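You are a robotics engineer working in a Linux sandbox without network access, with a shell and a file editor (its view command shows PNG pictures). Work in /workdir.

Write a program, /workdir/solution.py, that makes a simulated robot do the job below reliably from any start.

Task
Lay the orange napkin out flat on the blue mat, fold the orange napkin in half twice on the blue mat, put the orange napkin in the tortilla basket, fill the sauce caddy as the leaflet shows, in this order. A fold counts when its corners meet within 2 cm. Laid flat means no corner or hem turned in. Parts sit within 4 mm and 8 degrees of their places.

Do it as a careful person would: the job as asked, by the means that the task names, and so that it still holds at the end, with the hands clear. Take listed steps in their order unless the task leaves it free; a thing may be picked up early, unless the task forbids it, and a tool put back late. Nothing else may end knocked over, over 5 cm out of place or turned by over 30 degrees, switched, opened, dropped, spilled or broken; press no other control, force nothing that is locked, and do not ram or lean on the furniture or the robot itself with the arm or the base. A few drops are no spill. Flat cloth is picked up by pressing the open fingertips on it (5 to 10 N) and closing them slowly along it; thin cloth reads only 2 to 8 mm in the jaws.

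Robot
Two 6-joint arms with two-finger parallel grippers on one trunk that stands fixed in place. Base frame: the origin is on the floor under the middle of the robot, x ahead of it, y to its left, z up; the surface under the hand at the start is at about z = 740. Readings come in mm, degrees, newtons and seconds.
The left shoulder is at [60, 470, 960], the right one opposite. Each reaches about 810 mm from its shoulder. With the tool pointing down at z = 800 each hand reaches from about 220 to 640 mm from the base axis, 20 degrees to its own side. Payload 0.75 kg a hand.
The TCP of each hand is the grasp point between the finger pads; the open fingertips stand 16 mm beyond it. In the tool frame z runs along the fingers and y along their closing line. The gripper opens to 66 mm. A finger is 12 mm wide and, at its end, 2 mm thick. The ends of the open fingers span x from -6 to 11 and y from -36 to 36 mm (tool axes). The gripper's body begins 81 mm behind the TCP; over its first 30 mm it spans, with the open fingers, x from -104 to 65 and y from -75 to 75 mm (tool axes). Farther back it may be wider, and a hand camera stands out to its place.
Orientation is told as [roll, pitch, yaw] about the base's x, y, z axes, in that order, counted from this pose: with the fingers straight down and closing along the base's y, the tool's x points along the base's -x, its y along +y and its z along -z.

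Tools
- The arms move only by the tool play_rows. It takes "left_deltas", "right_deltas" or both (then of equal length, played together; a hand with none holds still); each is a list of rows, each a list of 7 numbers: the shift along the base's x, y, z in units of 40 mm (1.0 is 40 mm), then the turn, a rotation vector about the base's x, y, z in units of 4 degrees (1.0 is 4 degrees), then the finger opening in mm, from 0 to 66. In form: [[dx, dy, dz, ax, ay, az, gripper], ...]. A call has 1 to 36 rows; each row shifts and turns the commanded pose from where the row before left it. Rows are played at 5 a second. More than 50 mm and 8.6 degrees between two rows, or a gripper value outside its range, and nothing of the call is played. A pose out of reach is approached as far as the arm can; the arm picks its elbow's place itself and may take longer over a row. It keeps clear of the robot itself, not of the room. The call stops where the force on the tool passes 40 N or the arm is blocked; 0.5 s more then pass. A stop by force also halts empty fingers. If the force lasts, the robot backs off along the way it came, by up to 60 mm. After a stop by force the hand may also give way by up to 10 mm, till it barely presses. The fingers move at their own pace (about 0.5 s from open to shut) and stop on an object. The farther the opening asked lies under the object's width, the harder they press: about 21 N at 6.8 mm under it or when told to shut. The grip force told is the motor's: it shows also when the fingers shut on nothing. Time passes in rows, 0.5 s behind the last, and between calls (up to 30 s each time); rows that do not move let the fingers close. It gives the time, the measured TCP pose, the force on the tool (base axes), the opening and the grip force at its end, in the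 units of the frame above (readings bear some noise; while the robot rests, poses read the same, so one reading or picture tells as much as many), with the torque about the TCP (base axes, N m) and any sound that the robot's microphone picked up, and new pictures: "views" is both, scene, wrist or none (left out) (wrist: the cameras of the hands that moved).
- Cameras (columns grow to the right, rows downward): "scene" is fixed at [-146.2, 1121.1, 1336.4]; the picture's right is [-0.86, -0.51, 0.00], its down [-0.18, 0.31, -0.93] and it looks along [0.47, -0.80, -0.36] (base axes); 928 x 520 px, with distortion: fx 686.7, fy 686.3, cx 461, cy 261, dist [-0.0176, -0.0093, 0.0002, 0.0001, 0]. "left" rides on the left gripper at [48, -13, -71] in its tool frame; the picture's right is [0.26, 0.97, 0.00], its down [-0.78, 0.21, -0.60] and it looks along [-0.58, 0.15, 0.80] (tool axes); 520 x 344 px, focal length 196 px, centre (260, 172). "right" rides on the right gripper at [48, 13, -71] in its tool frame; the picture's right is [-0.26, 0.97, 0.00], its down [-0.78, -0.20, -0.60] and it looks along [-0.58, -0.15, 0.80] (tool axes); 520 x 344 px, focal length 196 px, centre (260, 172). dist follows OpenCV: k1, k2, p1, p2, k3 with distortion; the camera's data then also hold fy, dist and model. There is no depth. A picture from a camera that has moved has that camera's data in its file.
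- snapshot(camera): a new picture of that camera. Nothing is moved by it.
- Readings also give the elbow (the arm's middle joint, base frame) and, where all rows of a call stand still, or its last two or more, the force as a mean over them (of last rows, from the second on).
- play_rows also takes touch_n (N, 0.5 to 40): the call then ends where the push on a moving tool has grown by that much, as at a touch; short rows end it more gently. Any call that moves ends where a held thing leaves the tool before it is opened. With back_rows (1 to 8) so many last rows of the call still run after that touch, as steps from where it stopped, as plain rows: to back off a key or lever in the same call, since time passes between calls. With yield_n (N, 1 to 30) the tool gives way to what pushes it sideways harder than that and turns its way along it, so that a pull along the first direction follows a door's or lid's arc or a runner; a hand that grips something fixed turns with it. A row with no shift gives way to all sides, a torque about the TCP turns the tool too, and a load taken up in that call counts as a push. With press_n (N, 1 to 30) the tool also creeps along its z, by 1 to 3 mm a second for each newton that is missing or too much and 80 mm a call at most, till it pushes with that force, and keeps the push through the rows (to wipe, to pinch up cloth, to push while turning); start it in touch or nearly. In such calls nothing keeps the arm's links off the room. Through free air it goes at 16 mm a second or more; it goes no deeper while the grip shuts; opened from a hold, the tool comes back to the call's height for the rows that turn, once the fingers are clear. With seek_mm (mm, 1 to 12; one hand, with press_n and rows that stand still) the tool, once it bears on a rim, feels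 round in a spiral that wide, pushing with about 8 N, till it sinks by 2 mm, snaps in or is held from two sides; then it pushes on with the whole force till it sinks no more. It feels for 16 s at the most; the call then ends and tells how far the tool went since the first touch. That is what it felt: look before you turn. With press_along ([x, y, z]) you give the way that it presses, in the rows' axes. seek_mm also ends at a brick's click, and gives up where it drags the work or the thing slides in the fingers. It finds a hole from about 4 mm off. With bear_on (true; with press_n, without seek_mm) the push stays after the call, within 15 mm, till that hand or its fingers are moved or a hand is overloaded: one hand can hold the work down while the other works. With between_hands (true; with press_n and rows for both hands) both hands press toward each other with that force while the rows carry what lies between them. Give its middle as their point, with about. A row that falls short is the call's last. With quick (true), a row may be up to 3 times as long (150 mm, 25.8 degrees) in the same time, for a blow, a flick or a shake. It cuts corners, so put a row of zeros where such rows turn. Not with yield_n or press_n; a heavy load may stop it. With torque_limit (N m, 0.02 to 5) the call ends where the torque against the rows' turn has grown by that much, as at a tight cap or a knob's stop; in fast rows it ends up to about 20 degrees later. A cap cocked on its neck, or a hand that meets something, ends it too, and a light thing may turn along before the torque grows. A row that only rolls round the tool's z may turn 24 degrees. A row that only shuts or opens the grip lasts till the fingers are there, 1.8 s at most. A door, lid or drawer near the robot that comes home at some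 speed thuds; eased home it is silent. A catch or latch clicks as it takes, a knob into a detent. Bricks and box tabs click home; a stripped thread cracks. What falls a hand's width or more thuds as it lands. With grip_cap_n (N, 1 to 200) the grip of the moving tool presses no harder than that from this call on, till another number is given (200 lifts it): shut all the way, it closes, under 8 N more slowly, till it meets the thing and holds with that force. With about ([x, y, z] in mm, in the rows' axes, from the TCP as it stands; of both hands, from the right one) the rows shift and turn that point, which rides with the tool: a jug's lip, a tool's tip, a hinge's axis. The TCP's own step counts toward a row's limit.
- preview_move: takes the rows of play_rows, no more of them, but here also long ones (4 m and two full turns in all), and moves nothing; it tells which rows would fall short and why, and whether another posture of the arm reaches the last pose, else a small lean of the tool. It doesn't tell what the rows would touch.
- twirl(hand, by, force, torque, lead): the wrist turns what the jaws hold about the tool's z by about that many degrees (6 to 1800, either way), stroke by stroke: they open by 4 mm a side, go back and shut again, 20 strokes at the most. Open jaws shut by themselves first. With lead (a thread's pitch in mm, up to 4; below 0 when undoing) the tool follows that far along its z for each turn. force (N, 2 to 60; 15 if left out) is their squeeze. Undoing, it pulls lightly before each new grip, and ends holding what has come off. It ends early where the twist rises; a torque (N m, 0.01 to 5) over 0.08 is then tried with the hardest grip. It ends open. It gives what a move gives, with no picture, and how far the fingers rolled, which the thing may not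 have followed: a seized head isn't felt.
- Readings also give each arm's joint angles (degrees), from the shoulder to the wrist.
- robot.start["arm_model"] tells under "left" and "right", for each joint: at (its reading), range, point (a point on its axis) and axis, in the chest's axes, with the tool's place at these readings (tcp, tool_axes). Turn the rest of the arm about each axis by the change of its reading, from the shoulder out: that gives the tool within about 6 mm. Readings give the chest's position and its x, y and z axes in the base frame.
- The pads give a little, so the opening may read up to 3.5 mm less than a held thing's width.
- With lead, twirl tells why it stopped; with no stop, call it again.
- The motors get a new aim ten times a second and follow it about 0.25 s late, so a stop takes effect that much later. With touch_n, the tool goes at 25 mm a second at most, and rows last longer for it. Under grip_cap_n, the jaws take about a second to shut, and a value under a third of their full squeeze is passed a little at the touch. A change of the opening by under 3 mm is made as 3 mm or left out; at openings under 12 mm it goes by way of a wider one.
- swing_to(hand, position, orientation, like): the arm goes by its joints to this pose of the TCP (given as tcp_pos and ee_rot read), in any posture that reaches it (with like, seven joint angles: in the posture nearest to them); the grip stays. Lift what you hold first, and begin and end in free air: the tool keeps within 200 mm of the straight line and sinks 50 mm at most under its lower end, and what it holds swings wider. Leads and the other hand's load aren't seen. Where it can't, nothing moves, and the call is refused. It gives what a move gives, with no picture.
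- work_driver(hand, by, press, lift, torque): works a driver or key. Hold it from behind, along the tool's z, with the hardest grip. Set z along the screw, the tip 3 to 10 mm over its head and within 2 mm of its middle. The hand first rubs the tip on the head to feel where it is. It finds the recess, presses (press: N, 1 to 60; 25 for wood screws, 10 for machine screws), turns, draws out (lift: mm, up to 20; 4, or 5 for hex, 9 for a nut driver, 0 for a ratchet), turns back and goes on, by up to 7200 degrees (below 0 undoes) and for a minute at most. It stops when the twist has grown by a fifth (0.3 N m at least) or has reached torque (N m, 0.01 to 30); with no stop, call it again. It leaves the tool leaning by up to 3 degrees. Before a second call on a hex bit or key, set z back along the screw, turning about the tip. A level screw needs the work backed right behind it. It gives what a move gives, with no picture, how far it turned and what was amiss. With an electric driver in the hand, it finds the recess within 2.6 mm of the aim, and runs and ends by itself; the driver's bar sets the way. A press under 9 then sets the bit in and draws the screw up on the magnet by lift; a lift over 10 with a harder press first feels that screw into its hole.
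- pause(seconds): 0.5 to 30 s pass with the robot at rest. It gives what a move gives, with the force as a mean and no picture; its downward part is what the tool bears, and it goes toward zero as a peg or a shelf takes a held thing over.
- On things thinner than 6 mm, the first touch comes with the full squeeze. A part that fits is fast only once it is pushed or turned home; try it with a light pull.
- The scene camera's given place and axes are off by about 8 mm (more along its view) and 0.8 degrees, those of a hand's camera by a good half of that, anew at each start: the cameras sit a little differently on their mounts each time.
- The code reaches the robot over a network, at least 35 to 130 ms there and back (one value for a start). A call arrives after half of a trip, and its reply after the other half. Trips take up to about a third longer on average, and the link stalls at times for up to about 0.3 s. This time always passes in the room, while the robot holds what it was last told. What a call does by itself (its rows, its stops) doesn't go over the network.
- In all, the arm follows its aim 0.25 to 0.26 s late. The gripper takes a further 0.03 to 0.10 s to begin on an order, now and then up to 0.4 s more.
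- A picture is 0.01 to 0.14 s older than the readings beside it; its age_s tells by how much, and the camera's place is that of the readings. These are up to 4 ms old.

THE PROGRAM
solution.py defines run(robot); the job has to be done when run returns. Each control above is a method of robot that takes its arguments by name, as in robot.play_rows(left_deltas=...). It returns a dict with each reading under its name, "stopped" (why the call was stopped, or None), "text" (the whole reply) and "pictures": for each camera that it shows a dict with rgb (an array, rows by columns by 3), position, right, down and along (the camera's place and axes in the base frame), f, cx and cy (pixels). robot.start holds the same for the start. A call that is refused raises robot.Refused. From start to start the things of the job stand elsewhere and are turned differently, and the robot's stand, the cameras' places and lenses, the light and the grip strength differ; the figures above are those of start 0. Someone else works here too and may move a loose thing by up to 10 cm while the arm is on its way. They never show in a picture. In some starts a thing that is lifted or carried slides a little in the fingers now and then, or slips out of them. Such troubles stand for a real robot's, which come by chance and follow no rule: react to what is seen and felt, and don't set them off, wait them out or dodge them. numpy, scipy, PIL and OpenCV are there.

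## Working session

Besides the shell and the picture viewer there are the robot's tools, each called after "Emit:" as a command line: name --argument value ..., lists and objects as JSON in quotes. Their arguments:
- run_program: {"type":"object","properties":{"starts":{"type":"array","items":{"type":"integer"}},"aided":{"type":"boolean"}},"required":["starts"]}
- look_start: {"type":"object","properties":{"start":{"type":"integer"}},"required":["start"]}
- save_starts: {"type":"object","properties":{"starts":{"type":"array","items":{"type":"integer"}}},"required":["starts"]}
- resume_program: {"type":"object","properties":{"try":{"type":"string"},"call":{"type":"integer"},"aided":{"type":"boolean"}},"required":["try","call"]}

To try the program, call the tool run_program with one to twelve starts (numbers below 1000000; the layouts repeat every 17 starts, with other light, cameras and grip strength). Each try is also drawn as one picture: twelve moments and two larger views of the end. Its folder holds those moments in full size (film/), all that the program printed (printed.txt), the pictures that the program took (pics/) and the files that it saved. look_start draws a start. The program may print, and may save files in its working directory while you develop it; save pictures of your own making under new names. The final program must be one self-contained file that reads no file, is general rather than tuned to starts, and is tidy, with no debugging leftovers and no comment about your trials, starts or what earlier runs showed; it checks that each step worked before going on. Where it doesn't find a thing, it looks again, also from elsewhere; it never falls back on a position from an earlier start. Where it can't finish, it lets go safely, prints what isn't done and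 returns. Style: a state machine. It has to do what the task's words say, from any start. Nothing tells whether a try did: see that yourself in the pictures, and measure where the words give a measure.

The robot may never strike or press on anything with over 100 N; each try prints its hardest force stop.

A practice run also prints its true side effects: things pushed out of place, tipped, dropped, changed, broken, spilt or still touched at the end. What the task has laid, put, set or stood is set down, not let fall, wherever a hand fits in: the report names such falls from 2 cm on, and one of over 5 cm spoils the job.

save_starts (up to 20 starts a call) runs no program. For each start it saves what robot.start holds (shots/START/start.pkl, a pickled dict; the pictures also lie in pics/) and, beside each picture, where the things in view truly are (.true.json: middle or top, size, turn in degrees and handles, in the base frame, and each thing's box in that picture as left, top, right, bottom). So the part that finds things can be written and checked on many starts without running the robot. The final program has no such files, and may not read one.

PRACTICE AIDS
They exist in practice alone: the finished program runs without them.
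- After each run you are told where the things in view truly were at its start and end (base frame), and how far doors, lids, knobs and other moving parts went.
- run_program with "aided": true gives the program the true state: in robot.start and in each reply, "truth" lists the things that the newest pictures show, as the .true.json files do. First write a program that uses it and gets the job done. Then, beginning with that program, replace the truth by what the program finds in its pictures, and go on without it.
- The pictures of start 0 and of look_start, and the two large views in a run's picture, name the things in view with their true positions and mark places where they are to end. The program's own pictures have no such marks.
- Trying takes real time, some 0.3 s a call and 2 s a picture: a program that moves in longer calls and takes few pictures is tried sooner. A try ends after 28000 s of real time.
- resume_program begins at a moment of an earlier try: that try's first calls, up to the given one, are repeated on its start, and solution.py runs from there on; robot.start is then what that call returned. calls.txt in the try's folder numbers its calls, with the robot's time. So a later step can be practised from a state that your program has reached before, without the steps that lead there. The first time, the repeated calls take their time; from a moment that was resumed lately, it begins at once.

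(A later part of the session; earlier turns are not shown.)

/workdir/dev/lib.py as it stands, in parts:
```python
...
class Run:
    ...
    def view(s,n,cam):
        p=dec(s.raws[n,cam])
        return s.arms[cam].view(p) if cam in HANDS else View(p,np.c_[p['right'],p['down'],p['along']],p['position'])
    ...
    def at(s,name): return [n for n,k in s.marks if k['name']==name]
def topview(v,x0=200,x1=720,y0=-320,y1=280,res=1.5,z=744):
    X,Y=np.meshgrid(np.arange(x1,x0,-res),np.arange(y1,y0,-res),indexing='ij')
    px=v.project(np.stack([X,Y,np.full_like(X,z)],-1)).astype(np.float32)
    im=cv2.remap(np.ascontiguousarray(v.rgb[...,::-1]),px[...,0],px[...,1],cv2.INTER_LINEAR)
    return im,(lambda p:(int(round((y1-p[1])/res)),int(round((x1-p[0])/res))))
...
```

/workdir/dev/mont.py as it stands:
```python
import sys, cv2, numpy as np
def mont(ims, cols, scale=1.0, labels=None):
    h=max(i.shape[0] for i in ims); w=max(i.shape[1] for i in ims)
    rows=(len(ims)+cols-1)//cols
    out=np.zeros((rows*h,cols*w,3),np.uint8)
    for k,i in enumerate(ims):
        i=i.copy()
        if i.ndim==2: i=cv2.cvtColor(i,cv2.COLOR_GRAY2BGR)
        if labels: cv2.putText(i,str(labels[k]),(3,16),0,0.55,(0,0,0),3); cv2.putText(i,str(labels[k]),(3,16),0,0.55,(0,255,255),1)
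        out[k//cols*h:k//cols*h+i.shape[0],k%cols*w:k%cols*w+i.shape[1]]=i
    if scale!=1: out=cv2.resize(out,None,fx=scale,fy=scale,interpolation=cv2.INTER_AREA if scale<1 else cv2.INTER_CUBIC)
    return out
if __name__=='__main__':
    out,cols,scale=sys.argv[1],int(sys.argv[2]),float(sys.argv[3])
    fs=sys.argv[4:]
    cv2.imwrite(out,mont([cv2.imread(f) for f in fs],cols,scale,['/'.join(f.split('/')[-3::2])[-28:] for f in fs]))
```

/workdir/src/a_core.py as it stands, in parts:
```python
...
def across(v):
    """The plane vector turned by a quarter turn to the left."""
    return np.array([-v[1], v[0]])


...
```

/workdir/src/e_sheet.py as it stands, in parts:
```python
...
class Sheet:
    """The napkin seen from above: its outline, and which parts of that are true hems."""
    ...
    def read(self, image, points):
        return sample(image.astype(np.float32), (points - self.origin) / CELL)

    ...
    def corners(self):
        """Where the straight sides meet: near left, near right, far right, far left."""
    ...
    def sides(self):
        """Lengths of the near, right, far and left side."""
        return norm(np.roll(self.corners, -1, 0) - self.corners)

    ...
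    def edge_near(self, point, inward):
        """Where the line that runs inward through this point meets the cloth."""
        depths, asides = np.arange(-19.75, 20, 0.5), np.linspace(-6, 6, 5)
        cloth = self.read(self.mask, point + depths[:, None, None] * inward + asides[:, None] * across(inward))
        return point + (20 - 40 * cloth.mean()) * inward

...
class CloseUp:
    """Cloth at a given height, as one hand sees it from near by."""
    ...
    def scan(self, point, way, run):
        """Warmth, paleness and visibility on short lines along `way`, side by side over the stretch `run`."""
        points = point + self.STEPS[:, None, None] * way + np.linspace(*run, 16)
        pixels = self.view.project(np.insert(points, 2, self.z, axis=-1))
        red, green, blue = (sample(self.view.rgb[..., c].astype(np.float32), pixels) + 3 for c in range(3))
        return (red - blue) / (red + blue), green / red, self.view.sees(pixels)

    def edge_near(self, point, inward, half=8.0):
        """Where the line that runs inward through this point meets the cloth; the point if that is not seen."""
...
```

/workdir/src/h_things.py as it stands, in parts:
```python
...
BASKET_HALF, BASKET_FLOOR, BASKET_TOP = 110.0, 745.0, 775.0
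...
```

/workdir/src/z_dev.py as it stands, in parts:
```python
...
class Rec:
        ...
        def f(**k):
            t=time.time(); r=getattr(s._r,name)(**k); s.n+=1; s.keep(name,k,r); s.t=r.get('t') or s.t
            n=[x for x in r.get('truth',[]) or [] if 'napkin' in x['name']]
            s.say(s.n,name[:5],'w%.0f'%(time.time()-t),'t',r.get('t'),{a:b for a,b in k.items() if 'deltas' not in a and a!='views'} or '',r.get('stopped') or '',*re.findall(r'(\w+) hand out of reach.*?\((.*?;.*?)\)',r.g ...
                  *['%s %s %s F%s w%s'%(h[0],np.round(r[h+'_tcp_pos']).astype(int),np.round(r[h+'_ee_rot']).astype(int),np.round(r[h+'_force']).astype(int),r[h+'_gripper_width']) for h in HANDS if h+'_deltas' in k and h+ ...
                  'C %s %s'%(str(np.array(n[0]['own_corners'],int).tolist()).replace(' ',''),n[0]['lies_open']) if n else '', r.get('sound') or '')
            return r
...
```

```bash
cd /workdir && cat src/e_sheet.py && cat dev/t84.py && cat dev/t80.py
```

```text
# ---------------------------------------------------------------- the napkin as it lies

SIZE = 300.0              # of the napkin
CELL = 2.0                # size of a cell of the top view
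PITCH = 40.0              # of the pale stripes
MARGINS = (23.5, 34.0)    # from a hem to the middle of the first pale stripe
TABLE_HUE = np.array([0.82, 1.0, 0.77])


class Sheet:
    """The napkin seen from above: its outline, and which parts of that are true hems."""

    def __init__(self, views, mat, centre, half=300.0, z=MAT_Z + 1.5):
        steps = np.arange(-half, half + 1, CELL)
        self.origin = np.asarray(centre[:2]) - half
        grid = np.stack(np.meshgrid(steps + centre[0], steps + centre[1], [z]), -1)[:, :, 0]
        warmth, pale, glow, straw, weight = [], [], [], [], []
        for view in views:
            pixels = view.project(grid)
            red, green, blue = (sample(part, pixels) + 3 for part in unclipped(view))
            sharpness = norm(view.project(grid + [1, 0, 0]) - pixels) * norm(
                view.project(grid + [0, 1, 0]) - pixels)
            weight.append(view.sees(pixels) * (red + green + blue > 110) * sharpness ** 2)
            warmth.append(np.minimum((red - blue) / (red + blue) + 0.12,
                                     (red - green) / (red + green) + 0.035))
            pale.append(np.minimum(green / red, 1))
            glow.append(red)
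            straw.append(np.where(sample(view.rgb[..., 0], pixels) < 244,
                                  (green - blue > 0.54 * (red - blue)) & (green > 1.15 * blue),
                                  np.abs(blue / green - 0.65) < 0.1) & (red > green) & (weight[-1] > 0))
        weight = np.array(weight)
        self.known = weight.sum(0) > 0
        self.pale, glow = (weight * [pale, glow]).sum(1) / (weight.sum(0) + 1e-12)
        warmth = np.where(weight > 0, warmth, 1).min(0)
        on_mat = mat_distance(grid[..., :2], mat) < -15
        straw = cv2.medianBlur(np.uint8(np.any(straw, 0) & ~on_mat), 3)
        straw = cv2.morphologyEx(straw, cv2.MORPH_OPEN, np.ones((3, 3)))
        basket = cv2.dilate(cv2.erode(straw, np.ones((7, 7))), np.ones((19, 19))) & straw
        self.mask = self.largest_piece(self.known & (warmth > 0) & (basket == 0), glow, on_mat)
        self.area = self.mask.sum() * CELL ** 2
        if self.area > 0:
            self.middle = self.place(np.argwhere(self.mask)[:, ::-1].mean(0))
            self.trace()

    def place(self, cells):
        return self.origin + CELL * np.asarray(cells)

    def read(self, image, points):
        return sample(image.astype(np.float32), (points - self.origin) / CELL)

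    def largest_piece(self, cloth, glow, on_mat):
        """The piece with the most orange in it, with its holes filled."""
        orange = cloth & (self.pale > 0.3) & (self.pale < 0.68)
        # Off the mat, pale stripes are told by lying near the orange and being about as bright.
        cloth &= orange | on_mat | maximum_filter(orange, 15) & (glow > 0.58 * maximum_filter(glow * orange, 15))
        cloth = cv2.morphologyEx(cloth.astype(np.uint8), cv2.MORPH_OPEN, np.ones((3, 3)))
        count, labels = cv2.connectedComponents(cloth)
        orange = np.bincount(labels[orange | on_mat], minlength=count)
        orange[0] = 0
        mask = np.zeros_like(cloth)
        if orange.max() * CELL ** 2 > 2500:
            piece = (labels == orange.argmax()).astype(np.uint8)
            cv2.drawContours(mask, cv2.findContours(piece, cv2.RETR_EXTERNAL, 1)[0], -1, 1, -1)
        return mask

    def trace(self):
        """The outline at even steps, anticlockwise; its bends, hems and tips."""
        fine = cv2.resize(cv2.GaussianBlur(self.mask * 255, (0, 0), 0.8), None, fx=2, fy=2)
        contour = max(cv2.findContours((fine > 127).astype(np.uint8), cv2.RETR_EXTERNAL, 1)[0], key=len)
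        points = self.place((contour[::-1, 0] - 0.5) / 2)
        points = gaussian_filter1d(points, 1.5, axis=0, mode="wrap")
        way = np.r_[0, np.cumsum(norm(np.diff(points, axis=0)))]
        even = np.arange(0, way[-1], CELL)
        self.outline = np.column_stack([np.interp(even, way, part) for part in points.T])
        ahead = np.roll(self.outline, -12, 0) - self.outline
        behind = self.outline - np.roll(self.outline, 12, 0)
        self.bend = wrap(bearing(ahead.T) - bearing(behind.T))
        self.hem = self.find_hems()
        peaks = (self.bend == maximum_filter1d(self.bend, 21, mode="wrap")) & (self.bend > 28)
        self.tips = np.flatnonzero(peaks)

    def find_hems(self):
        """A hem has a stripe running beside it at the right distance; a crease mostly has not."""
        tangent = np.roll(self.outline, -7, 0) - np.roll(self.outline, 7, 0)
        tangent /= norm(tangent)[:, None] + 1e-9
        inward = across(tangent.T).T
        depths = np.arange(7, 52, 2.0)
        points = (self.outline[:, None, None] + depths[:, None, None] * inward[:, None, None]
                  + np.linspace(-14, 14, 8)[:, None] * tangent[:, None, None])
        profile = np.percentile(self.read(self.pale, points), 30, axis=2)
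        inside = self.read(self.mask, points).mean((1, 2)) > 0.8
        dark, light = np.percentile(self.pale[self.mask > 0], [20, 92])
        stripe = np.max([profile[:, np.abs(off) <= 2].max(1) - np.maximum(
            profile[:, (off <= -10) & (off > -26)].mean(1), profile[:, off >= 10].mean(1))
            for off in depths - np.array(MARGINS)[:, None]], 0)
        hem = inside & (stripe > 0.45 * (light - dark))
        return median_filter(hem.astype(np.uint8), 11, mode="wrap") > 0

    def hem_between(self, first, second):
        """The length of true hem on a nearly straight stretch of outline between two tips."""
        count, length = len(self.outline), 0.0
        for a, b in ((first, second), (second, first)):
            stretch = np.arange(a, a + (b - a) % count) % count
            if len(stretch) * CELL < 1.15 * norm(self.outline[a] - self.outline[b]):
                length = max(length, self.hem[stretch].sum() * CELL)
        return length

    def cornerness(self, tip):
        """How much a tip of the outline looks like one of the napkin's own corners."""
        low, high = sorted(self.hem[(tip + way * np.arange(8, 26)) % len(self.hem)].mean()
                           for way in (-1, 1))
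        square = abs(self.bend[tip] - 88) < 30
        return (0.6 * low + 0.4 * high) * square + 0.3 * min(self.bend[tip] / 90, 1.2)

    def inside(self, tip, depth):
        """The point that lies so far inside a tip of the outline, and the way in."""
        point = self.outline[tip]
        cells = self.place(np.argwhere(self.mask)[:, ::-1])
        inward = unit(cells[norm(cells - point) < 45].mean(0) - point)
        return point + depth * inward, inward

    def corners(self):
        """Where the straight sides meet: near left, near right, far right, far left."""
        axes = turn2(wrap(cv2.minAreaRect(np.float32(self.outline))[2], 90))
        corners = []
        for signs in np.array([[-1, 1], [-1, -1], [1, -1], [1, 1]]):
            points = self.outline @ axes * signs
            corner = points[points.sum(1).argmax()].copy()
            for axis in (0, 1, 0, 1):
                back = corner[1 - axis] - points[:, 1 - axis]
                side = points[(back > 14) & (back < 60) & (points[:, axis] > corner[axis] - 45), axis]
                corner[axis] = np.median(side) if len(side) else corner[axis]
            corners.append(axes @ (corner * signs))
        return np.array(corners)

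    def axes(self):
        """The ways along its sides: away from the robot, and to the right."""
        away = unit([-1, -1, 1, 1] @ self.corners + across([-1, 1, 1, -1] @ self.corners))
        return np.array([away, -across(away)])

    def sides(self):
        """Lengths of the near, right, far and left side."""
        return norm(np.roll(self.corners, -1, 0) - self.corners)

    def blunt(self):
        """How far the outline stays away from each corner."""
        return norm(self.outline - self.corners[:, None]).min(1)

    def along_sides(self):
        """For each side, the numbers of eighteen points of the outline that are spread along it."""
        ends = np.linspace(self.corners, np.roll(self.corners, -1, 0), 22, axis=1)[:, 2:-2]
        return norm(self.outline - ends[..., None, :]).argmin(-1)

    def hemmed(self):
        """For each half of each side, the share that is true hem."""
        return self.hem[self.along_sides()].reshape(8, -1).mean(1)

    def edge_near(self, point, inward):
        """Where the line that runs inward through this point meets the cloth."""
        depths, asides = np.arange(-19.75, 20, 0.5), np.linspace(-6, 6, 5)
        cloth = self.read(self.mask, point + depths[:, None, None] * inward + asides[:, None] * across(inward))
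        return point + (20 - 40 * cloth.mean()) * inward

    def margins(self):
        """Of a spread napkin: how far the first stripes lie from the near, far, left and right hem."""
        (away, rightward), edges = self.axes, self.outline[self.along_sides()]
        inward = np.array([away, -rightward, -away, rightward])[:, None]
        narrow, wide = (self.read(self.pale, edges + margin * inward).mean(1) for margin in MARGINS)
        near, right, far, left = narrow - wide
        return dict(zip(("near", "far", "left", "right"),
                        MARGINS[::1 if near > far else -1] + MARGINS[::1 if left > right else -1]))

    def is_square(self, slack):
        """Whether it is a full square with true hems, give or take so many mm."""
        return (self.area > 0.91 * SIZE ** 2 and np.abs(self.sides() - SIZE + 6).max() < 11 + slack
                and np.sort(self.hemmed())[int(slack >= 3)] > 0.5)


class CloseUp:
    """Cloth at a given height, as one hand sees it from near by."""

    STEPS = np.arange(-PITCH / 2, PITCH / 2, 0.5)
    GREENISH = 1.05    # with more green than this to its red, a pixel shows the table or the mat

    def __init__(self, view, z):
        self.view, self.z = view, z

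    def scan(self, point, way, run):
        """Warmth, paleness and visibility on short lines along `way`, side by side over the stretch `run`."""
        points = point + self.STEPS[:, None, None] * way + np.linspace(*run, 16)
        pixels = self.view.project(np.insert(points, 2, self.z, axis=-1))
        red, green, blue = (sample(self.view.rgb[..., c].astype(np.float32), pixels) + 3 for c in range(3))
        return (red - blue) / (red + blue), green / red, self.view.sees(pixels)

    def edge_near(self, point, inward, half=8.0):
        """Where the line that runs inward through this point meets the cloth; the point if that is not seen."""
        warmth, pale, seen = self.scan(point, inward, np.outer([-half, half], across(inward)))
        if not seen.any() or np.ptp(warmth[seen]) < 0.35:
            return point
        cloth = seen & (warmth > np.percentile(warmth[seen], 3) + 0.2) & (pale < self.GREENISH)
        cloth = cloth.sum(1) > 0.5 * seen.sum(1)
        return point + self.STEPS[np.convolve(cloth, np.ones(6))[5:].argmax()] * inward if cloth.any() else point

    def stripe_near(self, point, way, run):
        """How far along `way` the nearest pale stripe lies, judged over the stretch `run`."""
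        warmth, pale, seen = self.scan(point, way, run)
        seen &= (warmth > -0.08) & (pale < self.GREENISH)
        if seen.sum() < 200:
            return 0.0
        dark, light = np.percentile(pale[seen], [30, 90])
        paleness = (np.clip(pale - dark, 0, light - dark) * seen).sum(1) / (seen.sum(1) + 1)
        return self.STEPS[gaussian_filter1d(paleness, 6, mode="wrap").argmax()]

    def bare_strip(self, point, inward, margin, half=22.0):
        """How much of the lower layers the top one leaves bare near a point of the edge, by its first stripe."""
        edge = self.edge_near(point, inward, half)
        return 14 + self.stripe_near(edge + (margin + 14) * inward, inward, np.outer([-half, half], across(inward)))


def table_colour(view):
    """The colour of the green table in this picture, or a usual one."""
    table = is_table(smooth(view.rgb)) & (view.free > 0) & (view.rgb.max(2) < 250)
    return np.median(view.rgb[table], 0) if table.sum() > 2000 else 160 * TABLE_HUE


def balanced(view):
    """The picture with the camera's colour cast taken out, judged by the table."""
    colour = table_colour(view)
    return np.float32(view.rgb * TABLE_HUE * colour[1] / colour)


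def unclipped(view):
    """Red, green and blue of the balanced picture, with the red put back into overexposed orange."""
    red, green, blue = np.moveaxis(balanced(view), -1, 0)
    clipped = (view.rgb[..., 0] > 240) & (blue < 0.55 * green)
    return np.maximum(red, clipped * np.minimum(green / 0.58, 1.5 * table_colour(view)[1])), green, blue
exec(open('/workdir/dev/lib.py').read())
I=[]
for s in (105,106,107,108,109,110,111,112,113,114):
    r=Run(f'058_start{s}'); n=r.at('inbasket')[0]; b=[k['at'] for m,k in r.marks if k['name']=='basket' and m<=n and k['at'] is not None][-1]
    v=r.view(n,'left'); sh=Sheet([v],r.mat,b,180,BASKET_FLOOR+6); im,f=topview(v,b[0]-150,b[0]+150,b[1]-150,b[1]+150,0.95,BASKET_FLOOR+6)
    for p in sh.outline[::2]: cv2.circle(im,f(p),0,(0,0,0),-1)
    for j,p in enumerate(r.corners[n]): cv2.circle(im,f(p),2,[(0,0,255),(255,0,0),(0,255,255),(255,0,255)][j],-1)
    cv2.putText(im,f"{s} {np.round(sh.sides()).astype(int)} {sh.area/900:.0f}",(2,12),0,0.45,(0,0,0),1); I.append(im[:315,:315])
cv2.imwrite('/workdir/tmp/a.png',np.vstack([np.hstack(I[i:i+5]) for i in range(0,len(I),5)]))
"which corner is out after each fold"
import glob,re,numpy as np,sys
norm=np.linalg.norm
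for d in sorted(sum([glob.glob(f'/workdir/runs/{p}_start*') for p in sys.argv[1:]],[])):
    out='';H=None;F=None
    for l in open(d+'/dev.txt'):
        if not l.startswith('=='): continue
        if l.startswith('== basket') and 'None' not in l: BA=eval(l.split('at=')[1])[2]
        m=re.search(r' C(\[\[.*?\]\])',l)
        if l.startswith('== neat'): out+=' n'+str(np.round(eval(l.split('=')[-1])).astype(int).tolist()).replace(' ','')
        if not m or not l.startswith(('== look','== inbasket')): continue
        C=np.array(eval(m.group(1)),float); P=lambda C:norm(C[:,None,:2]-C[None,:,:2],axis=-1).max()
        if 'st=spread' in l: F=C; fresh=True
        if 'check_halved' in l and fresh:
            o=np.argsort(F[:,0]); near=o[:2][np.argsort(-F[o[:2],1])]; far=o[2:][np.argsort(-F[o[2:],1])]
            order=[near[0],far[0],far[1],near[1]]; fresh=False  # layers bottom to top after fold 2
            out+=f"\n{d[-12:].replace('_start','/')} z{(F[order,2]-742).astype(int).tolist()} H "
        if 'check_halved' in l:
            Q=C[order]; out+=f"L{(Q[1]-Q[0])[:2].astype(int).tolist()}z{int(Q[0,2]-742)} R{(Q[2]-Q[3])[:2].astype(int).tolist()}z{int(Q[3,2]-742)} ".replace(', ',',')
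        if 'check_folded' in l:
            Q=C[order]; a=np.radians(-33); R=np.array([[np.cos(a),np.sin(a)],[-np.sin(a),np.cos(a)]]); q=Q[:,:2]@R.T; q-=np.median(q,0)
            out+=f"| Q{P(C):.0f} {q.round().astype(int).tolist()}".replace(', ',',')
        if l.startswith('== inbasket'):
            a=np.radians(BA); R=np.array([[np.cos(a),np.sin(a)],[-np.sin(a),np.cos(a)]]); q=C[order][:,:2]@R.T; q-=np.median(q,0); out+=f" B{P(C):.0f} {q.round().astype(int).tolist()}".replace(', ',',')
    print(out,end='')
```

```bash
cd /workdir && python3 dev/t80.py 061 ; echo; python3 dev/t80.py 060 | tail -30; cat > dev/t85.py <<'E'
exec(open('/workdir/dev/lib.py').read())
I=[]
for s in range(117,129):
    r=Run(f'061_start{s}'); n=r.at('inbasket')[0]; b=[k['at'] for m,k in r.marks if k['name']=='basket' and m<=n and k['at'] is not None][-1]
    v=r.view(n,'left'); sh=Sheet([v],r.mat,b,180,BASKET_FLOOR+6); c=sh.middle; im,f=topview(v,c[0]-110,c[0]+110,c[1]-110,c[1]+110,0.55,BASKET_FLOOR+8)
    for j,p in enumerate(r.corners[n]): cv2.circle(im,f(p),2,[(0,0,255),(255,0,0),(0,255,255),(255,0,255)][j],-1)
    cv2.putText(im,f"{s} {np.round(sh.sides()).astype(int)} {sh.area/900:.0f}",(2,12),0,0.45,(0,0,0),1); I.append(im[:400,:400])
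cv2.imwrite('/workdir/tmp/a.png',np.vstack([np.hstack(I[i:i+4]) for i in range(0,len(I),4)]))
E
python3 dev/t85.py
```

```text
061/117 z[1, 4, 13, 1] H L[2,6]z1 R[3,4]z1 L[-8,-3]z4 R[-3,2]z1 | Q14 [[6,6],[0,0],[-6,0],[0,0]] n[6,5] B43 [[8,1],[4,-3],[-4,-1],[-28,25]]
061/118 z[1, 4, 12, 1] H L[-2,-4]z4 R[4,-7]z1 | Q8 [[-6,2],[-1,0],[1,-2],[2,0]] n[8,4] B16 [[-9,0],[-1,0],[2,-1],[1,12]] n[12,12]
061/119 z[7, 5, 19, 10] H L[3,-4]z7 R[1,-8]z15 L[5,2]z9 R[-1,-9]z14 | Q8 [[-1,2],[5,-3],[-3,-2],[1,3]] n[4,6] B23 [[1,-5],[3,-1],[-1,1],[-3,18]] n[4,12]
061/120 z[1, 6, 1, 1] H L[-3,9]z4 R[3,-5]z3 L[4,17]z1 R[7,-13]z3 L[4,17]z1 R[7,-13]z3 
061/120 z[1, 4, 14, 1] H L[5,10]z1 R[0,6]z1 | Q21 [[10,14],[-2,3],[1,-3],[-1,-3]] n[2,2] B19 [[8,9],[-1,-4],[1,-8],[-7,4]] n[0,12]
061/121 z[3, 9, 11, 1] H L[4,-3]z5 R[7,-1]z5 | Q10 [[2,4],[7,2],[-2,-2],[-2,-3]] n[6,5] B15 [[2,-5],[6,1],[-2,-1],[-3,10]] n[4,9]
061/122 z[1, 10, 3, 6] H L[1,-6]z7 R[-2,-9]z8 | Q15 [[1,2],[-1,2],[-4,-12],[1,-2]] n[2,9] B18 [[-1,-1],[1,1],[-2,-10],[5,7]] n[0,12]
061/123 z[1, 14, 10, 16] H L[4,-2]z4 R[-4,-13]z19 L[10,5]z2 R[-2,-14]z19 | Q18 [[-7,2],[-3,-1],[3,-6],[11,1]] n[10,4] B23 [[-9,1],[-4,-1],[4,-5],[12,10]] n[10,6]
061/124 z[6, 12, 11, 1] H L[-1,4]z8 R[2,5]z4 L[-1,3]z8 R[-4,9]z5 | Q7 [[0,4],[1,-1],[-2,1],[0,-3]] n[4,4] B9 [[0,-1],[-1,-1],[0,1],[2,8]] n[4,10]
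061/125 z[1, 14, 12, 2] H L[3,3]z7 R[-2,-1]z11 | Q7 [[2,3],[-3,-1],[-2,-3],[2,1]] n[3,5] B15 [[-2,7],[0,-7],[2,-8],[0,7]] n[34,12]
061/126 z[13, 16, 6, 9] H L[5,13]z17 R[4,2]z20 L[1,15]z16 R[0,-3]z22 L[3,22]z15 R[-2,-1]z20 | Q8 [[1,5],[0,-3],[-3,0],[0,0]] n[6,8] B16 [[0,2],[4,-5],[0,-2],[-2,9]] n[3,13]
061/127 z[2, 9, 13, 1] H L[3,2]z8 R[-2,4]z4 | Q7 [[0,4],[0,0],[0,-3],[-3,0]] n[2,4] B17 [[0,4],[2,-4],[0,-4],[-6,12]] n[-2,13]
061/128 z[1, 5, 4, 1] H L[1,-5]z2 R[-5,-2]z2 L[-3,-6]z1 R[-3,0]z2 L[5,1]z1 R[-5,3]z2 | Q18 [[-7,6],[-3,4],[3,-4],[6,-5]] n[9,2] B12 [[-4,-2],[-3,3],[3,1],[8,-1]] n[6,0]
```

View /workdir/tmp/a.png

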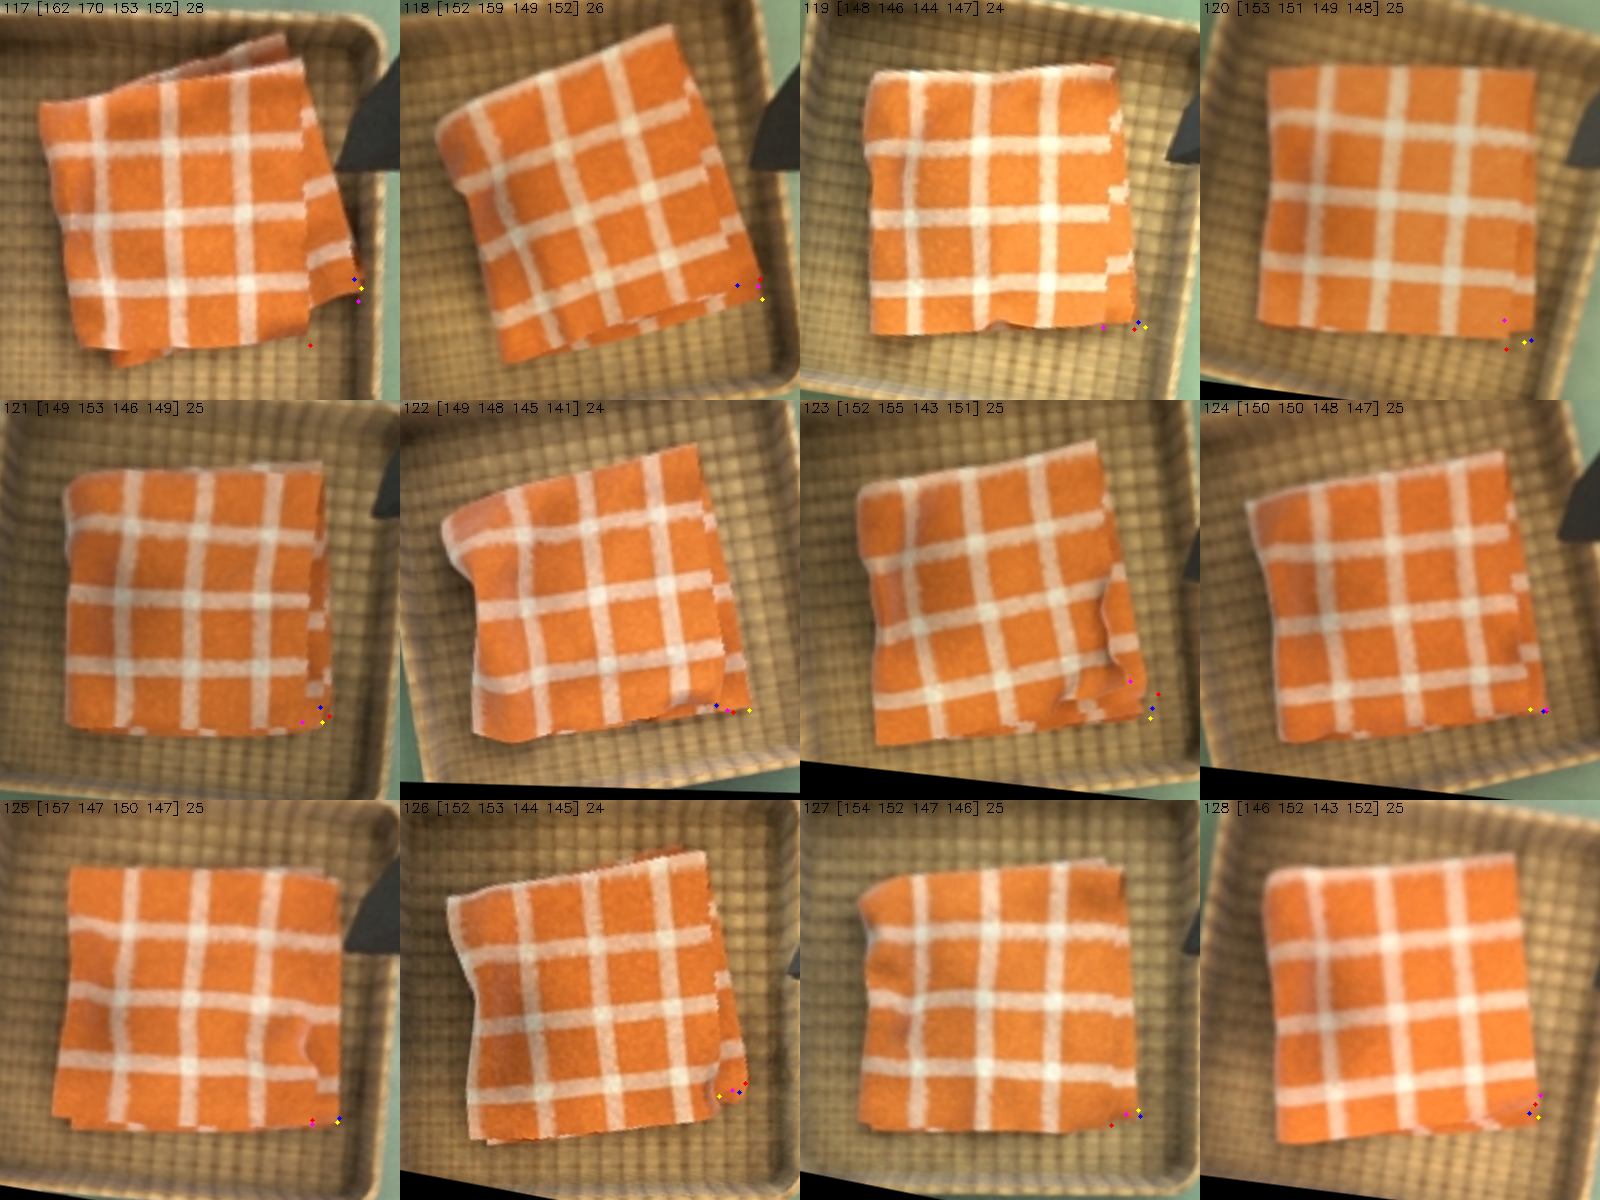

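```bash
cd /workdir && ls runs | tail -40 | tr '\n' ' '; grep -l "comb" runs/0[56]*/dev.txt | head; ls dev/*.py | tr '\n' ' '; grep -l comb dev/*.py
```

```text
055_start60 056_start60 057_start100 057_start101 057_start102 057_start103 057_start104 057_start93 057_start94 057_start95 057_start96 057_start97 057_start98 057_start99 058_start105 058_start106 058_start107 058_start108 058_start109 058_start110 058_start111 058_start112 058_start113 058_start114 058_start115 058_start116 059_start112 060_start112 061_start117 061_start118 061_start119 061_start120 061_start121 061_start122 061_start123 061_start124 061_start125 061_start126 061_start127 061_start128 runs/059_start112/dev.txt
runs/060_start112/dev.txt
dev/base0.py dev/brief.py dev/c1.py dev/cal0.py dev/cal1.py dev/cal2.py dev/corn.py dev/e1.py dev/e2.py dev/e3.py dev/e4.py dev/e5.py dev/e6.py dev/e7.py dev/e8.py dev/ev.py dev/f1.py dev/f2.py dev/f2p.py dev/f2q.py dev/f3.py dev/fake.py dev/fing.py dev/fv.py dev/fv2.py dev/g1.py dev/g10.py dev/g11.py dev/g12.py dev/g2.py dev/g20.py dev/g3.py dev/g4.py dev/g5.py dev/g6.py dev/g7.py dev/g8.py dev/g9.py dev/hp.py dev/lib.py dev/mont.py dev/pin.py dev/pinches.py dev/pins.py dev/shots.py dev/show.py dev/smoke.py dev/smoke2.py dev/smoke3.py dev/stiff.py dev/stiff2.py dev/stiff3.py dev/t10.py dev/t11.py dev/t12.py dev/t13.py dev/t14.py dev/t15.py dev/t16.py dev/t17.py dev/t18.py dev/t2.py dev/t20.py dev/t21.py dev/t22.py dev/t23.py dev/t24.py dev/t25.py dev/t26.py dev/t27.py dev/t28.py dev/t29.py dev/t3.py dev/t30.py dev/t31.py dev/t32.py dev/t33.py dev/t34.py dev/t35.py dev/t36.py dev/t37.py dev/t38.py dev/t4.py dev/t40.py dev/t41.py dev/t42.py dev/t43.py dev/t44.py dev/t45.py dev/t46.py dev/t47.py dev/t48.py dev/t49.py dev/t5.py dev/t50.py dev/t51.py dev/t52.py dev/t53.py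 dev/t54.py dev/t6.py dev/t60.py dev/t61.py dev/t62.py dev/t63.py dev/t64.py dev/t65.py dev/t66.py dev/t67.py dev/t68.py dev/t7.py dev/t70.py dev/t71.py dev/t72.py dev/t73.py dev/t74.py dev/t75.py dev/t76.py dev/t8.py dev/t80.py dev/t81.py dev/t82.py dev/t83.py dev/t84.py dev/t85.py dev/t86.py dev/t87.py dev/t88.py dev/t9.py dev/t_cal.py dev/table.py dev/tops.py dev/v1.py dev/x.py dev/e2.py
dev/g20.py
```

```bash
cd /workdir && cat > dev/t86.py <<'E'
exec(open('/workdir/dev/lib.py').read())
for s in range(117,129):
    r=Run(f'061_start{s}'); n=r.at('inbasket')[0]; b=[k['at'] for m,k in r.marks if k['name']=='basket' and m<=n and k['at'] is not None][-1]
    v=r.view(n,'left'); sh=Sheet([v],r.mat,b,180,BASKET_FLOOR+6); top=CloseUp(v,BASKET_FLOOR+8)
    (away,rw),c=sh.axes,sh.corners[1]; out=[]
    for p,inw in ((c-45*rw,away),(c+45*away,-rw)):
        e=top.edge_near(p,inw,22); w,pa,seen=top.scan(p,inw,np.outer([-22,22],across(inw)))
        out.append((round(float((e-p)@inw),1),round(float(np.ptp(w[seen])),2),round(float((sh.edge_near(p,inw)-p)@inw),1)))
    print(s,out)
E
python3 dev/t86.py; cat src/z_dev.py | head -80
```

```text
117 [(1.5, 0.47, -1.5), (-13.0, 0.8, -1.5)]
118 [(1.5, 0.45, -0.6), (2.0, 0.48, 0.6)]
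119 [(-1.5, 0.71, 0.1), (2.5, 0.45, -0.7)]
120 [(0.0, 0.41, 1.8), (0.5, 0.48, -0.6)]
121 [(1.5, 0.46, -0.4), (3.0, 0.46, -1.0)]
122 [(2.5, 0.61, -0.2), (1.0, 0.49, -1.3)]
123 [(2.5, 0.45, 0.1), (2.5, 0.45, -0.3)]
124 [(0.5, 0.45, -0.9), (2.5, 0.44, 0.0)]
125 [(4.0, 0.48, -1.4), (0.5, 0.47, -0.4)]
126 [(0.0, 0.49, -0.0), (0.5, 0.48, -0.9)]
127 [(3.0, 0.46, -0.2), (1.5, 0.48, -1.6)]
128 [(2.0, 0.48, -1.0), (2.0, 0.44, -0.8)]


# ======== development harness ========
import pickle, os, time, sys, re, traceback, io, zlib, glob
class Rec:
    def __init__(s, robot):
        globals()['REC']=s; s._r=robot; s.start=robot.start; s.Refused=robot.Refused; s.truth={}; s.n=0; s.f=open('log.pkl','wb'); s.txt=open('dev.txt','w',buffering=1); s.t=0
        s.num=int(re.search(r'start(\d+)',os.getcwd()).group(1)); s.keep('start',{},robot.start)
    def keep(s,name,k,r):
        for t in r.get('truth',[]) or []: s.truth[t['name']+('T' if 'top' in t else '')]=t
        q=dict(r); q['pictures']={c:dict(p,rgb=cv2.imencode('.jpg',p['rgb'][...,::-1],[cv2.IMWRITE_JPEG_QUALITY,98,cv2.IMWRITE_JPEG_SAMPLING_FACTOR,cv2.IMWRITE_JPEG_SAMPLING_FACTOR_444])[1].tobytes()) for c,p in (r.get('pictures') or {}).items()}
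        s.put(name,k,q)
    def put(s,name,k,q): pickle.dump((s.n,name,k,q),s.f); s.f.flush()
    def say(s,*a): print(*a,file=s.txt)
    def mark(s,name,/,**k): s.put('mark',dict(k,name=name),{}); s.say('==',name,' '.join('%s=%s'%(a,str(np.round(b,1).tolist() if isinstance(b,(np.ndarray,float)) else b).replace(' ','')) for a,b in k.items() if not a.startswith('_')),s.state() if name in('look','inbasket','heap','over') else '')
    def state(s):
        n=s.truth.get('orange napkin')
        if not n: return ''
        c=np.array(n['own_corners']); D=norm(c[:,None,:2]-c[None,:,:2])
        return 'C%s P%s D%.0f o%s'%(str(c.astype(int).tolist()).replace(' ',''),str(np.sort(D[np.triu_indices(4,1)]).round().astype(int).tolist()).replace(' ',''),norm(c[:,None]-c).max(),n['lies_open'])
    def corners(s): return np.array(s.truth['orange napkin']['own_corners'])
    def __getattr__(s,name):
        def f(**k):
            t=time.time(); r=getattr(s._r,name)(**k); s.n+=1; s.keep(name,k,r); s.t=r.get('t') or s.t
            n=[x for x in r.get('truth',[]) or [] if 'napkin' in x['name']]
            s.say(s.n,name[:5],'w%.0f'%(time.time()-t),'t',r.get('t'),{a:b for a,b in k.items() if 'deltas' not in a and a!='views'} or '',r.get('stopped') or '',*re.findall(r'(\w+) hand out of reach.*?\((.*?;.*?)\)',r.get('text','')),
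                  *['%s %s %s F%s w%s'%(h[0],np.round(r[h+'_tcp_pos']).astype(int),np.round(r[h+'_ee_rot']).astype(int),np.round(r[h+'_force']).astype(int),r[h+'_gripper_width']) for h in HANDS if h+'_deltas' in k and h+'_tcp_pos' in r],
                  'C %s %s'%(str(np.array(n[0]['own_corners'],int).tolist()).replace(' ',''),n[0]['lies_open']) if n else '', r.get('sound') or '')
            return r
        return f
def note(name,**k): REC.mark(name,**k)
class _P(pickle.Pickler):
    def persistent_id(s,o):
        if o is globals().get('REC'): return 'robot'
        if isinstance(o,type) and o.__name__ in ('Job','Rig','Arm','Room','Hands','Spreader','Folder','Filler','Sheet','View','Grab','EdgeGrab','LineGrab'): return 'cls:'+o.__name__
class _U(pickle.Unpickler):
    def persistent_load(s,p): return globals().get('REC') if p=='robot' else globals()[p[4:]]
def thaw(b): return _U(io.BytesIO(zlib.decompress(b))).load()
def redirect(job,name): return name
def enter(job,state):
    globals()['JOB']=job
    name=redirect(job,state.__name__); job.st=name
    keep=job.rig.reply; job.rig.reply={k:v for k,v in keep.items() if k!='pictures'}
    nap=job.napkin; job.views=[]
    if name not in('fold_once','fold_twice','put_away'): job.napkin=None
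    b=io.BytesIO(); _P(b).dump(job); job.napkin=nap
    note('state',to=name,n=REC.n,t=REC.t,_job=zlib.compress(b.getvalue(),1))
    return getattr(job,name)
_move=Rig.move
def _watched(rig,ways,*a,**k):
    job=globals().get('JOB')
    if not job or not job.hands: return _move(rig,ways,*a,**k)
    room=job.hands.room; W=in_step(ways); P={s:x.pose() for s,x in rig.arms.items()}; gr=999; ga=rig.closest(ways)
    but=job.filler.waiting[0] if job.st=='fill' and job.filler.waiting else None
    for n in range(max(map(len,W.values()))):
        Q=dict(P)
        for s,w in W.items(): Q[s]=(P[s][0] if w[n][1] is None else w[n][1],P[s][1] if w[n][0] is None else np.array(w[n][0],float)); Q[s]=(rig.arms[s].leaned(Q[s][1],Q[s][0]),Q[s][1])
        for u in np.linspace(0,1,7)[1:]:
            for s in W: gr=min(gr,room.gap(rig.arms[s].balls(turn(turn_of(Q[s][0]@P[s][0].T)*u)@P[s][0],P[s][1]+(Q[s][1]-P[s][1])*u,40),but))
        P=Q
    if ga<15 or gr<3: REC.say('   !! gap arms %.0f room %.0f'%(ga,gr))
    r=_move(rig,ways,*a,**k)
    e={s[0]:np.round(rig.tip(s)-P[s][1],1).tolist() for s in W if norm(rig.tip(s)-P[s][1])>5}
    if e: REC.say('   miss',e)
    return r
Rig.move=_watched
def resume(robot,src,call):
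    "the job of an earlier try as it was at that call"
    L=[]; f=open(glob.glob(f'/workdir/runs/{src}')[0]+'/log.pkl','rb')
    while True:
        try: L.append(pickle.load(f))
        except Exception: break
    k=[k for n,name,k,r in L if name=='mark' and k['name']=='state' and n==call][-1]
    st=dict(L[0][3]); st.update({a:v for a,v in robot.start.items() if a!='arm_model'}); robot.start=st
    robot=Rec(robot); job=thaw(k['_job'])
    robot.mark('cal',mat=job.hands.room.mat,_arms={h:a.errors for h,a in job.rig.arms.items()})
    robot.run=int(re.search(r'/(\d+)_start',os.getcwd()).group(1))
    return job,getattr(job,k['to'])
def dev_drop(f):
    if f.held.name not in OPT.get('drop',[]): return False
```

```bash
cd /workdir && cat dev/g20.py; grep "^== " runs/059_start112/dev.txt | cut -c1-220 | head -30; grep "^== " runs/060_start112/dev.txt | cut -c1-220 | head -30
```

```text
def run(robot):
    num=int(re.search(r'start(\d+)',os.getcwd()).group(1))
    job,state=resume(robot,f'058_start{num}',{112:189,105:337,109:353}[num]); hands,rig=job.hands,job.rig; job.st='comb'; globals()['JOB']=job
    def say(t): rig.picture('left'); print(t,REC.state())
    for k in range(2):
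        folded=job.on_mat(); print('look',REC.state()); inward=folded.axes[1]
        spine = folded.edge_near(folded.corners[[0, 3]].mean(0), inward)
        grabs = {"left": StackGrab(spine, inward, 18.5, rig.arms["left"])}
        stances = hands.plan(grabs); hands.hover(grabs, stances); hands.pinch(grabs, stances); say('taken')
        p=rig.tip('left')[:2]
        for d in (20,40,60):
            rig.move({'left':pose(at(p-d*inward,MAT_Z+20),pace=14)}); say(d)
        hands.slip_off(-inward)
    job.on_mat(); print('look',REC.state())
== cal mat=[441.5,-21.6,0.3] 
== look st=comb area=25.4 sides=[148.5,153.0,147.5,153.4] blunt=[3.9,5.9,4.5,1.4] hem=[1.0,1.0,1.0,1.0,1.0,1.0,0.2,0.0] C[[329,-50,750],[332,-79,748],[317,-80,745],[322,-72,750]] P[9,12,15,23,29,32] D33 o0.26
== tuck  
== cal mat=[441.5,-21.6,0.3] 
== look st=comb area=25.4 sides=[148.0,152.4,147.6,152.9] blunt=[2.3,5.6,4.6,1.3] hem=[1.0,1.0,1.0,1.0,1.0,1.0,0.2,0.0] C[[329,-50,750],[332,-79,748],[317,-80,745],[322,-72,750]] P[9,12,15,23,29,32] D33 o0.26
== tuck  
== pinch s=l k=S n=0 op=59 roll=5 F=7.0 w=(3.1,3.1,2.8) rl=5.3 par=[18.5,4.999999999991681,0.0,0.0,8.0] 
== look st=comb area=24.1 sides=[143.1,154.2,140.3,152.8] blunt=[3.8,7.0,3.3,9.5] hem=[0.6,0.0,0.4,1.0,1.0,1.0,0.4,0.0] C[[345,-34,751],[360,-50,753],[347,-55,750],[347,-50,753]] P[5,13,14,16,21,22] D22 o0.25
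== tuck  
== pinch s=l k=S n=0 op=59 roll=5 F=7.0 w=(19.6,3.1,3.1) rl=5.5 par=[18.5,4.999999999991529,0.0,0.0,1.0] 
== look st=comb area=22.6 sides=[144.1,152.3,133.0,146.6] blunt=[6.2,8.0,5.0,9.0] hem=[0.4,0.0,0.4,1.0,0.9,0.4,0.3,0.0] C[[370,15,750],[381,-6,749],[368,-12,743],[370,-2,750]] P[10,12,14,17,24,27] D28 o0.23
```

```bash
cd /workdir && python3 dev/t80.py 058 | grep "/112"; sed -n 1,180p src/c_rig.py
```

```text
058/112 z[7, 8, 9, 7] H L[0,5]z10 R[1,-22]z2 | Q32 [[-6,22],[0,0],[0,-9],[12,0]] n[4,4] B16 [[-3,0],[-1,0],[1,-8],[9,5]] n[6,4]


# ---------------------------------------------------------------- both arms

def pose(tip=None, axes=None, grip=None, pace=45.0):
    """A waypoint of the fingertips; what is left out stays. `pace` is in mm a row."""
    return tip, axes, grip, pace


def apart(first, second):
    """The least distance between two sets of balls."""
    return (norm(first[0][:, None] - second[0]) - first[1][:, None] - second[1]).min()


def in_step(ways):
    """The hands' ways as lists of equal length."""
    ways = {side: way if isinstance(way, list) else [way] for side, way in ways.items()}
    count = max(map(len, ways.values()))
    return {side: way + [pose()] * (count - len(way)) for side, way in ways.items()}


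class Leg:
    """A straight move between two readings; the wrist rolls the way that its range allows."""

    def __init__(self, arm, here, there, grip, pace):
        self.start, self.shift, self.grip = here[0], there[1] - here[1], grip
        self.roll = np.array([0, 0, arm.roll_sign * (there[2][5] - here[2][5])])
        self.swing = turn_of(there[0] @ turn(-self.roll) @ here[0].T)
        turning = max(norm(turn_of(self.axes(u + 0.01) @ self.axes(u).T)) for u in (0, 0.5, 1))
        self.rows = max(norm(self.shift) / pace, 100 * turning / 8.4, 1)

    def axes(self, share):
        return turn(self.swing * share) @ self.start @ turn(self.roll * share)

    def played(self, shares):
        return [[*self.shift * (b - a) / 40, *turn_of(self.axes(b) @ self.axes(a).T) / 4, self.grip]
                for a, b in zip(shares, shares[1:])]


class Rig:
    """Moves the arms to true poses and takes pictures."""

    def __init__(self, robot):
        self.robot = robot
        self.arms = {side: Arm(side, robot.start) for side in HANDS}
        self.reply = robot.start
        self.stopped = None
        self.patience = 3

    def tip(self, side):
        return self.arms[side].pose()[1]

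    def axes(self, side):
        return self.arms[side].pose()[0]

    def play(self, rows, **options):
        """Play rows in as many calls as they need; gives the number of a row that fell short."""
        total, press = len(next(iter(rows.values()))), options.get("press_n")
        for first in range(0, total, 36):
            parts = {side: np.array(r[first:first + 36], float) for side, r in rows.items()}
            led = {side + "_deltas": self.arms[side].leading(part, press).tolist()
                   for side, part in parts.items()}
            self.reply = self.robot.play_rows(**led, **options)
            self.stopped = self.reply["stopped"]
            for side, arm in self.arms.items():
                if side in parts:
                    arm.follow(self.reply, parts[side], press)
                else:
                    arm.note(self.reply)
            short = re.search(r"out of reach.*?row (\d+)", self.reply["text"])
            if self.stopped or short:
                return first + int(short.group(1)) if short and not self.stopped else None
        return None

    def move(self, ways, rest=0, **options):
        """Go through each hand's waypoints, the hands keeping step; true unless stopped."""
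        ways = in_step(ways)
        count = len(next(iter(ways.values())))
        legs = {side: self.legs(self.arms[side], way) for side, way in ways.items()}
        rows, ends = {side: [] for side in ways}, []
        for number in range(count):
            steps = int(np.ceil(max(legs[side][number].rows for side in ways)))
            shares = np.linspace(0, 1, steps + 1)
            if number == count - 1 and max(norm(legs[s][number].shift) for s in ways) > 13 * steps:
                shares = np.insert(shares, -1, 1 - 0.32 / steps)
            for side in ways:
                rows[side] += legs[side][number].played(shares)
            ends.append(len(rows[side]))
        for side in ways:
            rows[side] += [[0] * 6 + [rows[side][-1][6]]] * rest
        short = self.play(rows, **options)
        # A row that falls short ends its call: go on from there, but not for ever.
        if short and short < ends[-1] and self.patience > 0:
            self.patience -= 1
            done = np.searchsorted(ends, short, side="right")
            self.move({side: way[done:] for side, way in ways.items()}, rest, **options)
            self.patience += 1
        return not self.stopped

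    @staticmethod
    def legs(arm, way):
        (axes, tip), grip = arm.pose(), arm.grip
        here, legs = (arm.read_axes, arm.read_tcp, arm.joints), []
        for new_tip, new_axes, new_grip, pace in way:
            grip = grip if new_grip is None else new_grip
            there = here
            if new_tip is not None or new_axes is not None:
                tip = tip if new_tip is None else np.asarray(new_tip, float)
                axes = axes if new_axes is None else new_axes
                there = arm.reading_for(arm.leaned(tip, axes), tip, here[2])
            legs.append(Leg(arm, here, there, grip, pace))
            here = there
        return legs

    def settle(self, goals, within=2.0, tries=2):
        """Take up what the soft joints left of a move; goals are (tip, axes) for each hand."""
        for _ in range(tries):
            off = {s: pose(*goal, pace=6) for s, goal in goals.items()
                   if norm(goal[0] - self.tip(s)) > within}
            if not off:
                break
            self.move(off)

    def picture(self, side):
        """A new picture of a hand's camera, with the readings."""
        return self.arms[side].raw(self.robot.snapshot(camera=side)["pictures"][side])

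    def view(self, side):
        return self.arms[side].view(self.picture(side))

    def closest(self, *turns):
        """How close the arms come to each other over these moves."""
        poses, least = {side: arm.pose() for side, arm in self.arms.items()}, np.inf
        for ways in map(in_step, turns):
            for stops in zip(*ways.values()):
                goals = dict(poses)
                for side, (tip, axes, _, _) in zip(ways, stops):
                    tip = poses[side][1] if tip is None else np.asarray(tip)
                    goals[side] = self.arms[side].leaned(tip, poses[side][0] if axes is None else axes), tip
                for share in np.linspace(0.2, 1, 5):
                    least = min(least, apart(*(self.arms[side].balls(
                        turn(share * turn_of(goals[side][0] @ axes.T)) @ axes,
                        tip + share * (goals[side][1] - tip)) for side, (axes, tip) in poses.items())))
                poses = goals
        return least

    def travel(self, ways, **options):
        """Move through free air: both hands at once, or in turn if they would come too close."""
        plans = [[ways]]
        if len(ways) == 2:
            plans += [[{side: ways[side]} for side in order] for order in (HANDS, HANDS[::-1])]
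        turns = max(plans, key=lambda plan: min(self.closest(*plan) + 8 * (len(plan) == 1), 40))
        return all([self.move(ways, **options) for ways in turns])

    def look(self, ways):
        """Move, come to rest and give the views of the hands that moved."""
        self.travel(ways, rest=2)
        return [self.view(side) for side in ways]


# Left-hand poses (x, y, z, heading, tilt) for the calibration; the right hand mirrors them.
SURVEY = {
    "left": [(330, 150, 960, -45, -10), (400, 140, 890, -92, 0), (400, 110, 880, -52, 28),
             (290, 150, 830, -48, 10), (300, 110, 1030, -5, -15), (520, 200, 960, -100, 5)],
    "right": [(330, -200, 960, 45, -10), (400, -200, 900, 92, 0), (400, -170, 900, 52, 28),
              (300, -170, 900, 40, 5), (300, -150, 1030, 5, -15), (540, -420, 980, 110, 15)]}


def survey(rig, lift=0.0):
    """Photograph the mat from several postures and calibrate the arms; gives the mat's place."""
    raws = {side: [] for side in HANDS}
    for stops in zip(*(SURVEY[side] for side in HANDS)):
        rig.move({side: pose([x, y, z + lift], tool(heading, tilt), OPEN)
                  for side, (x, y, z, heading, tilt) in zip(HANDS, stops)}, rest=2)
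        for side in HANDS:
            raws[side].append(rig.picture(side))
    for arm in rig.arms.values():
        arm.errors = np.zeros(15)
    mat, miss = calibrate(rig.arms, raws)
    return mat if miss < 1.0 else None
```

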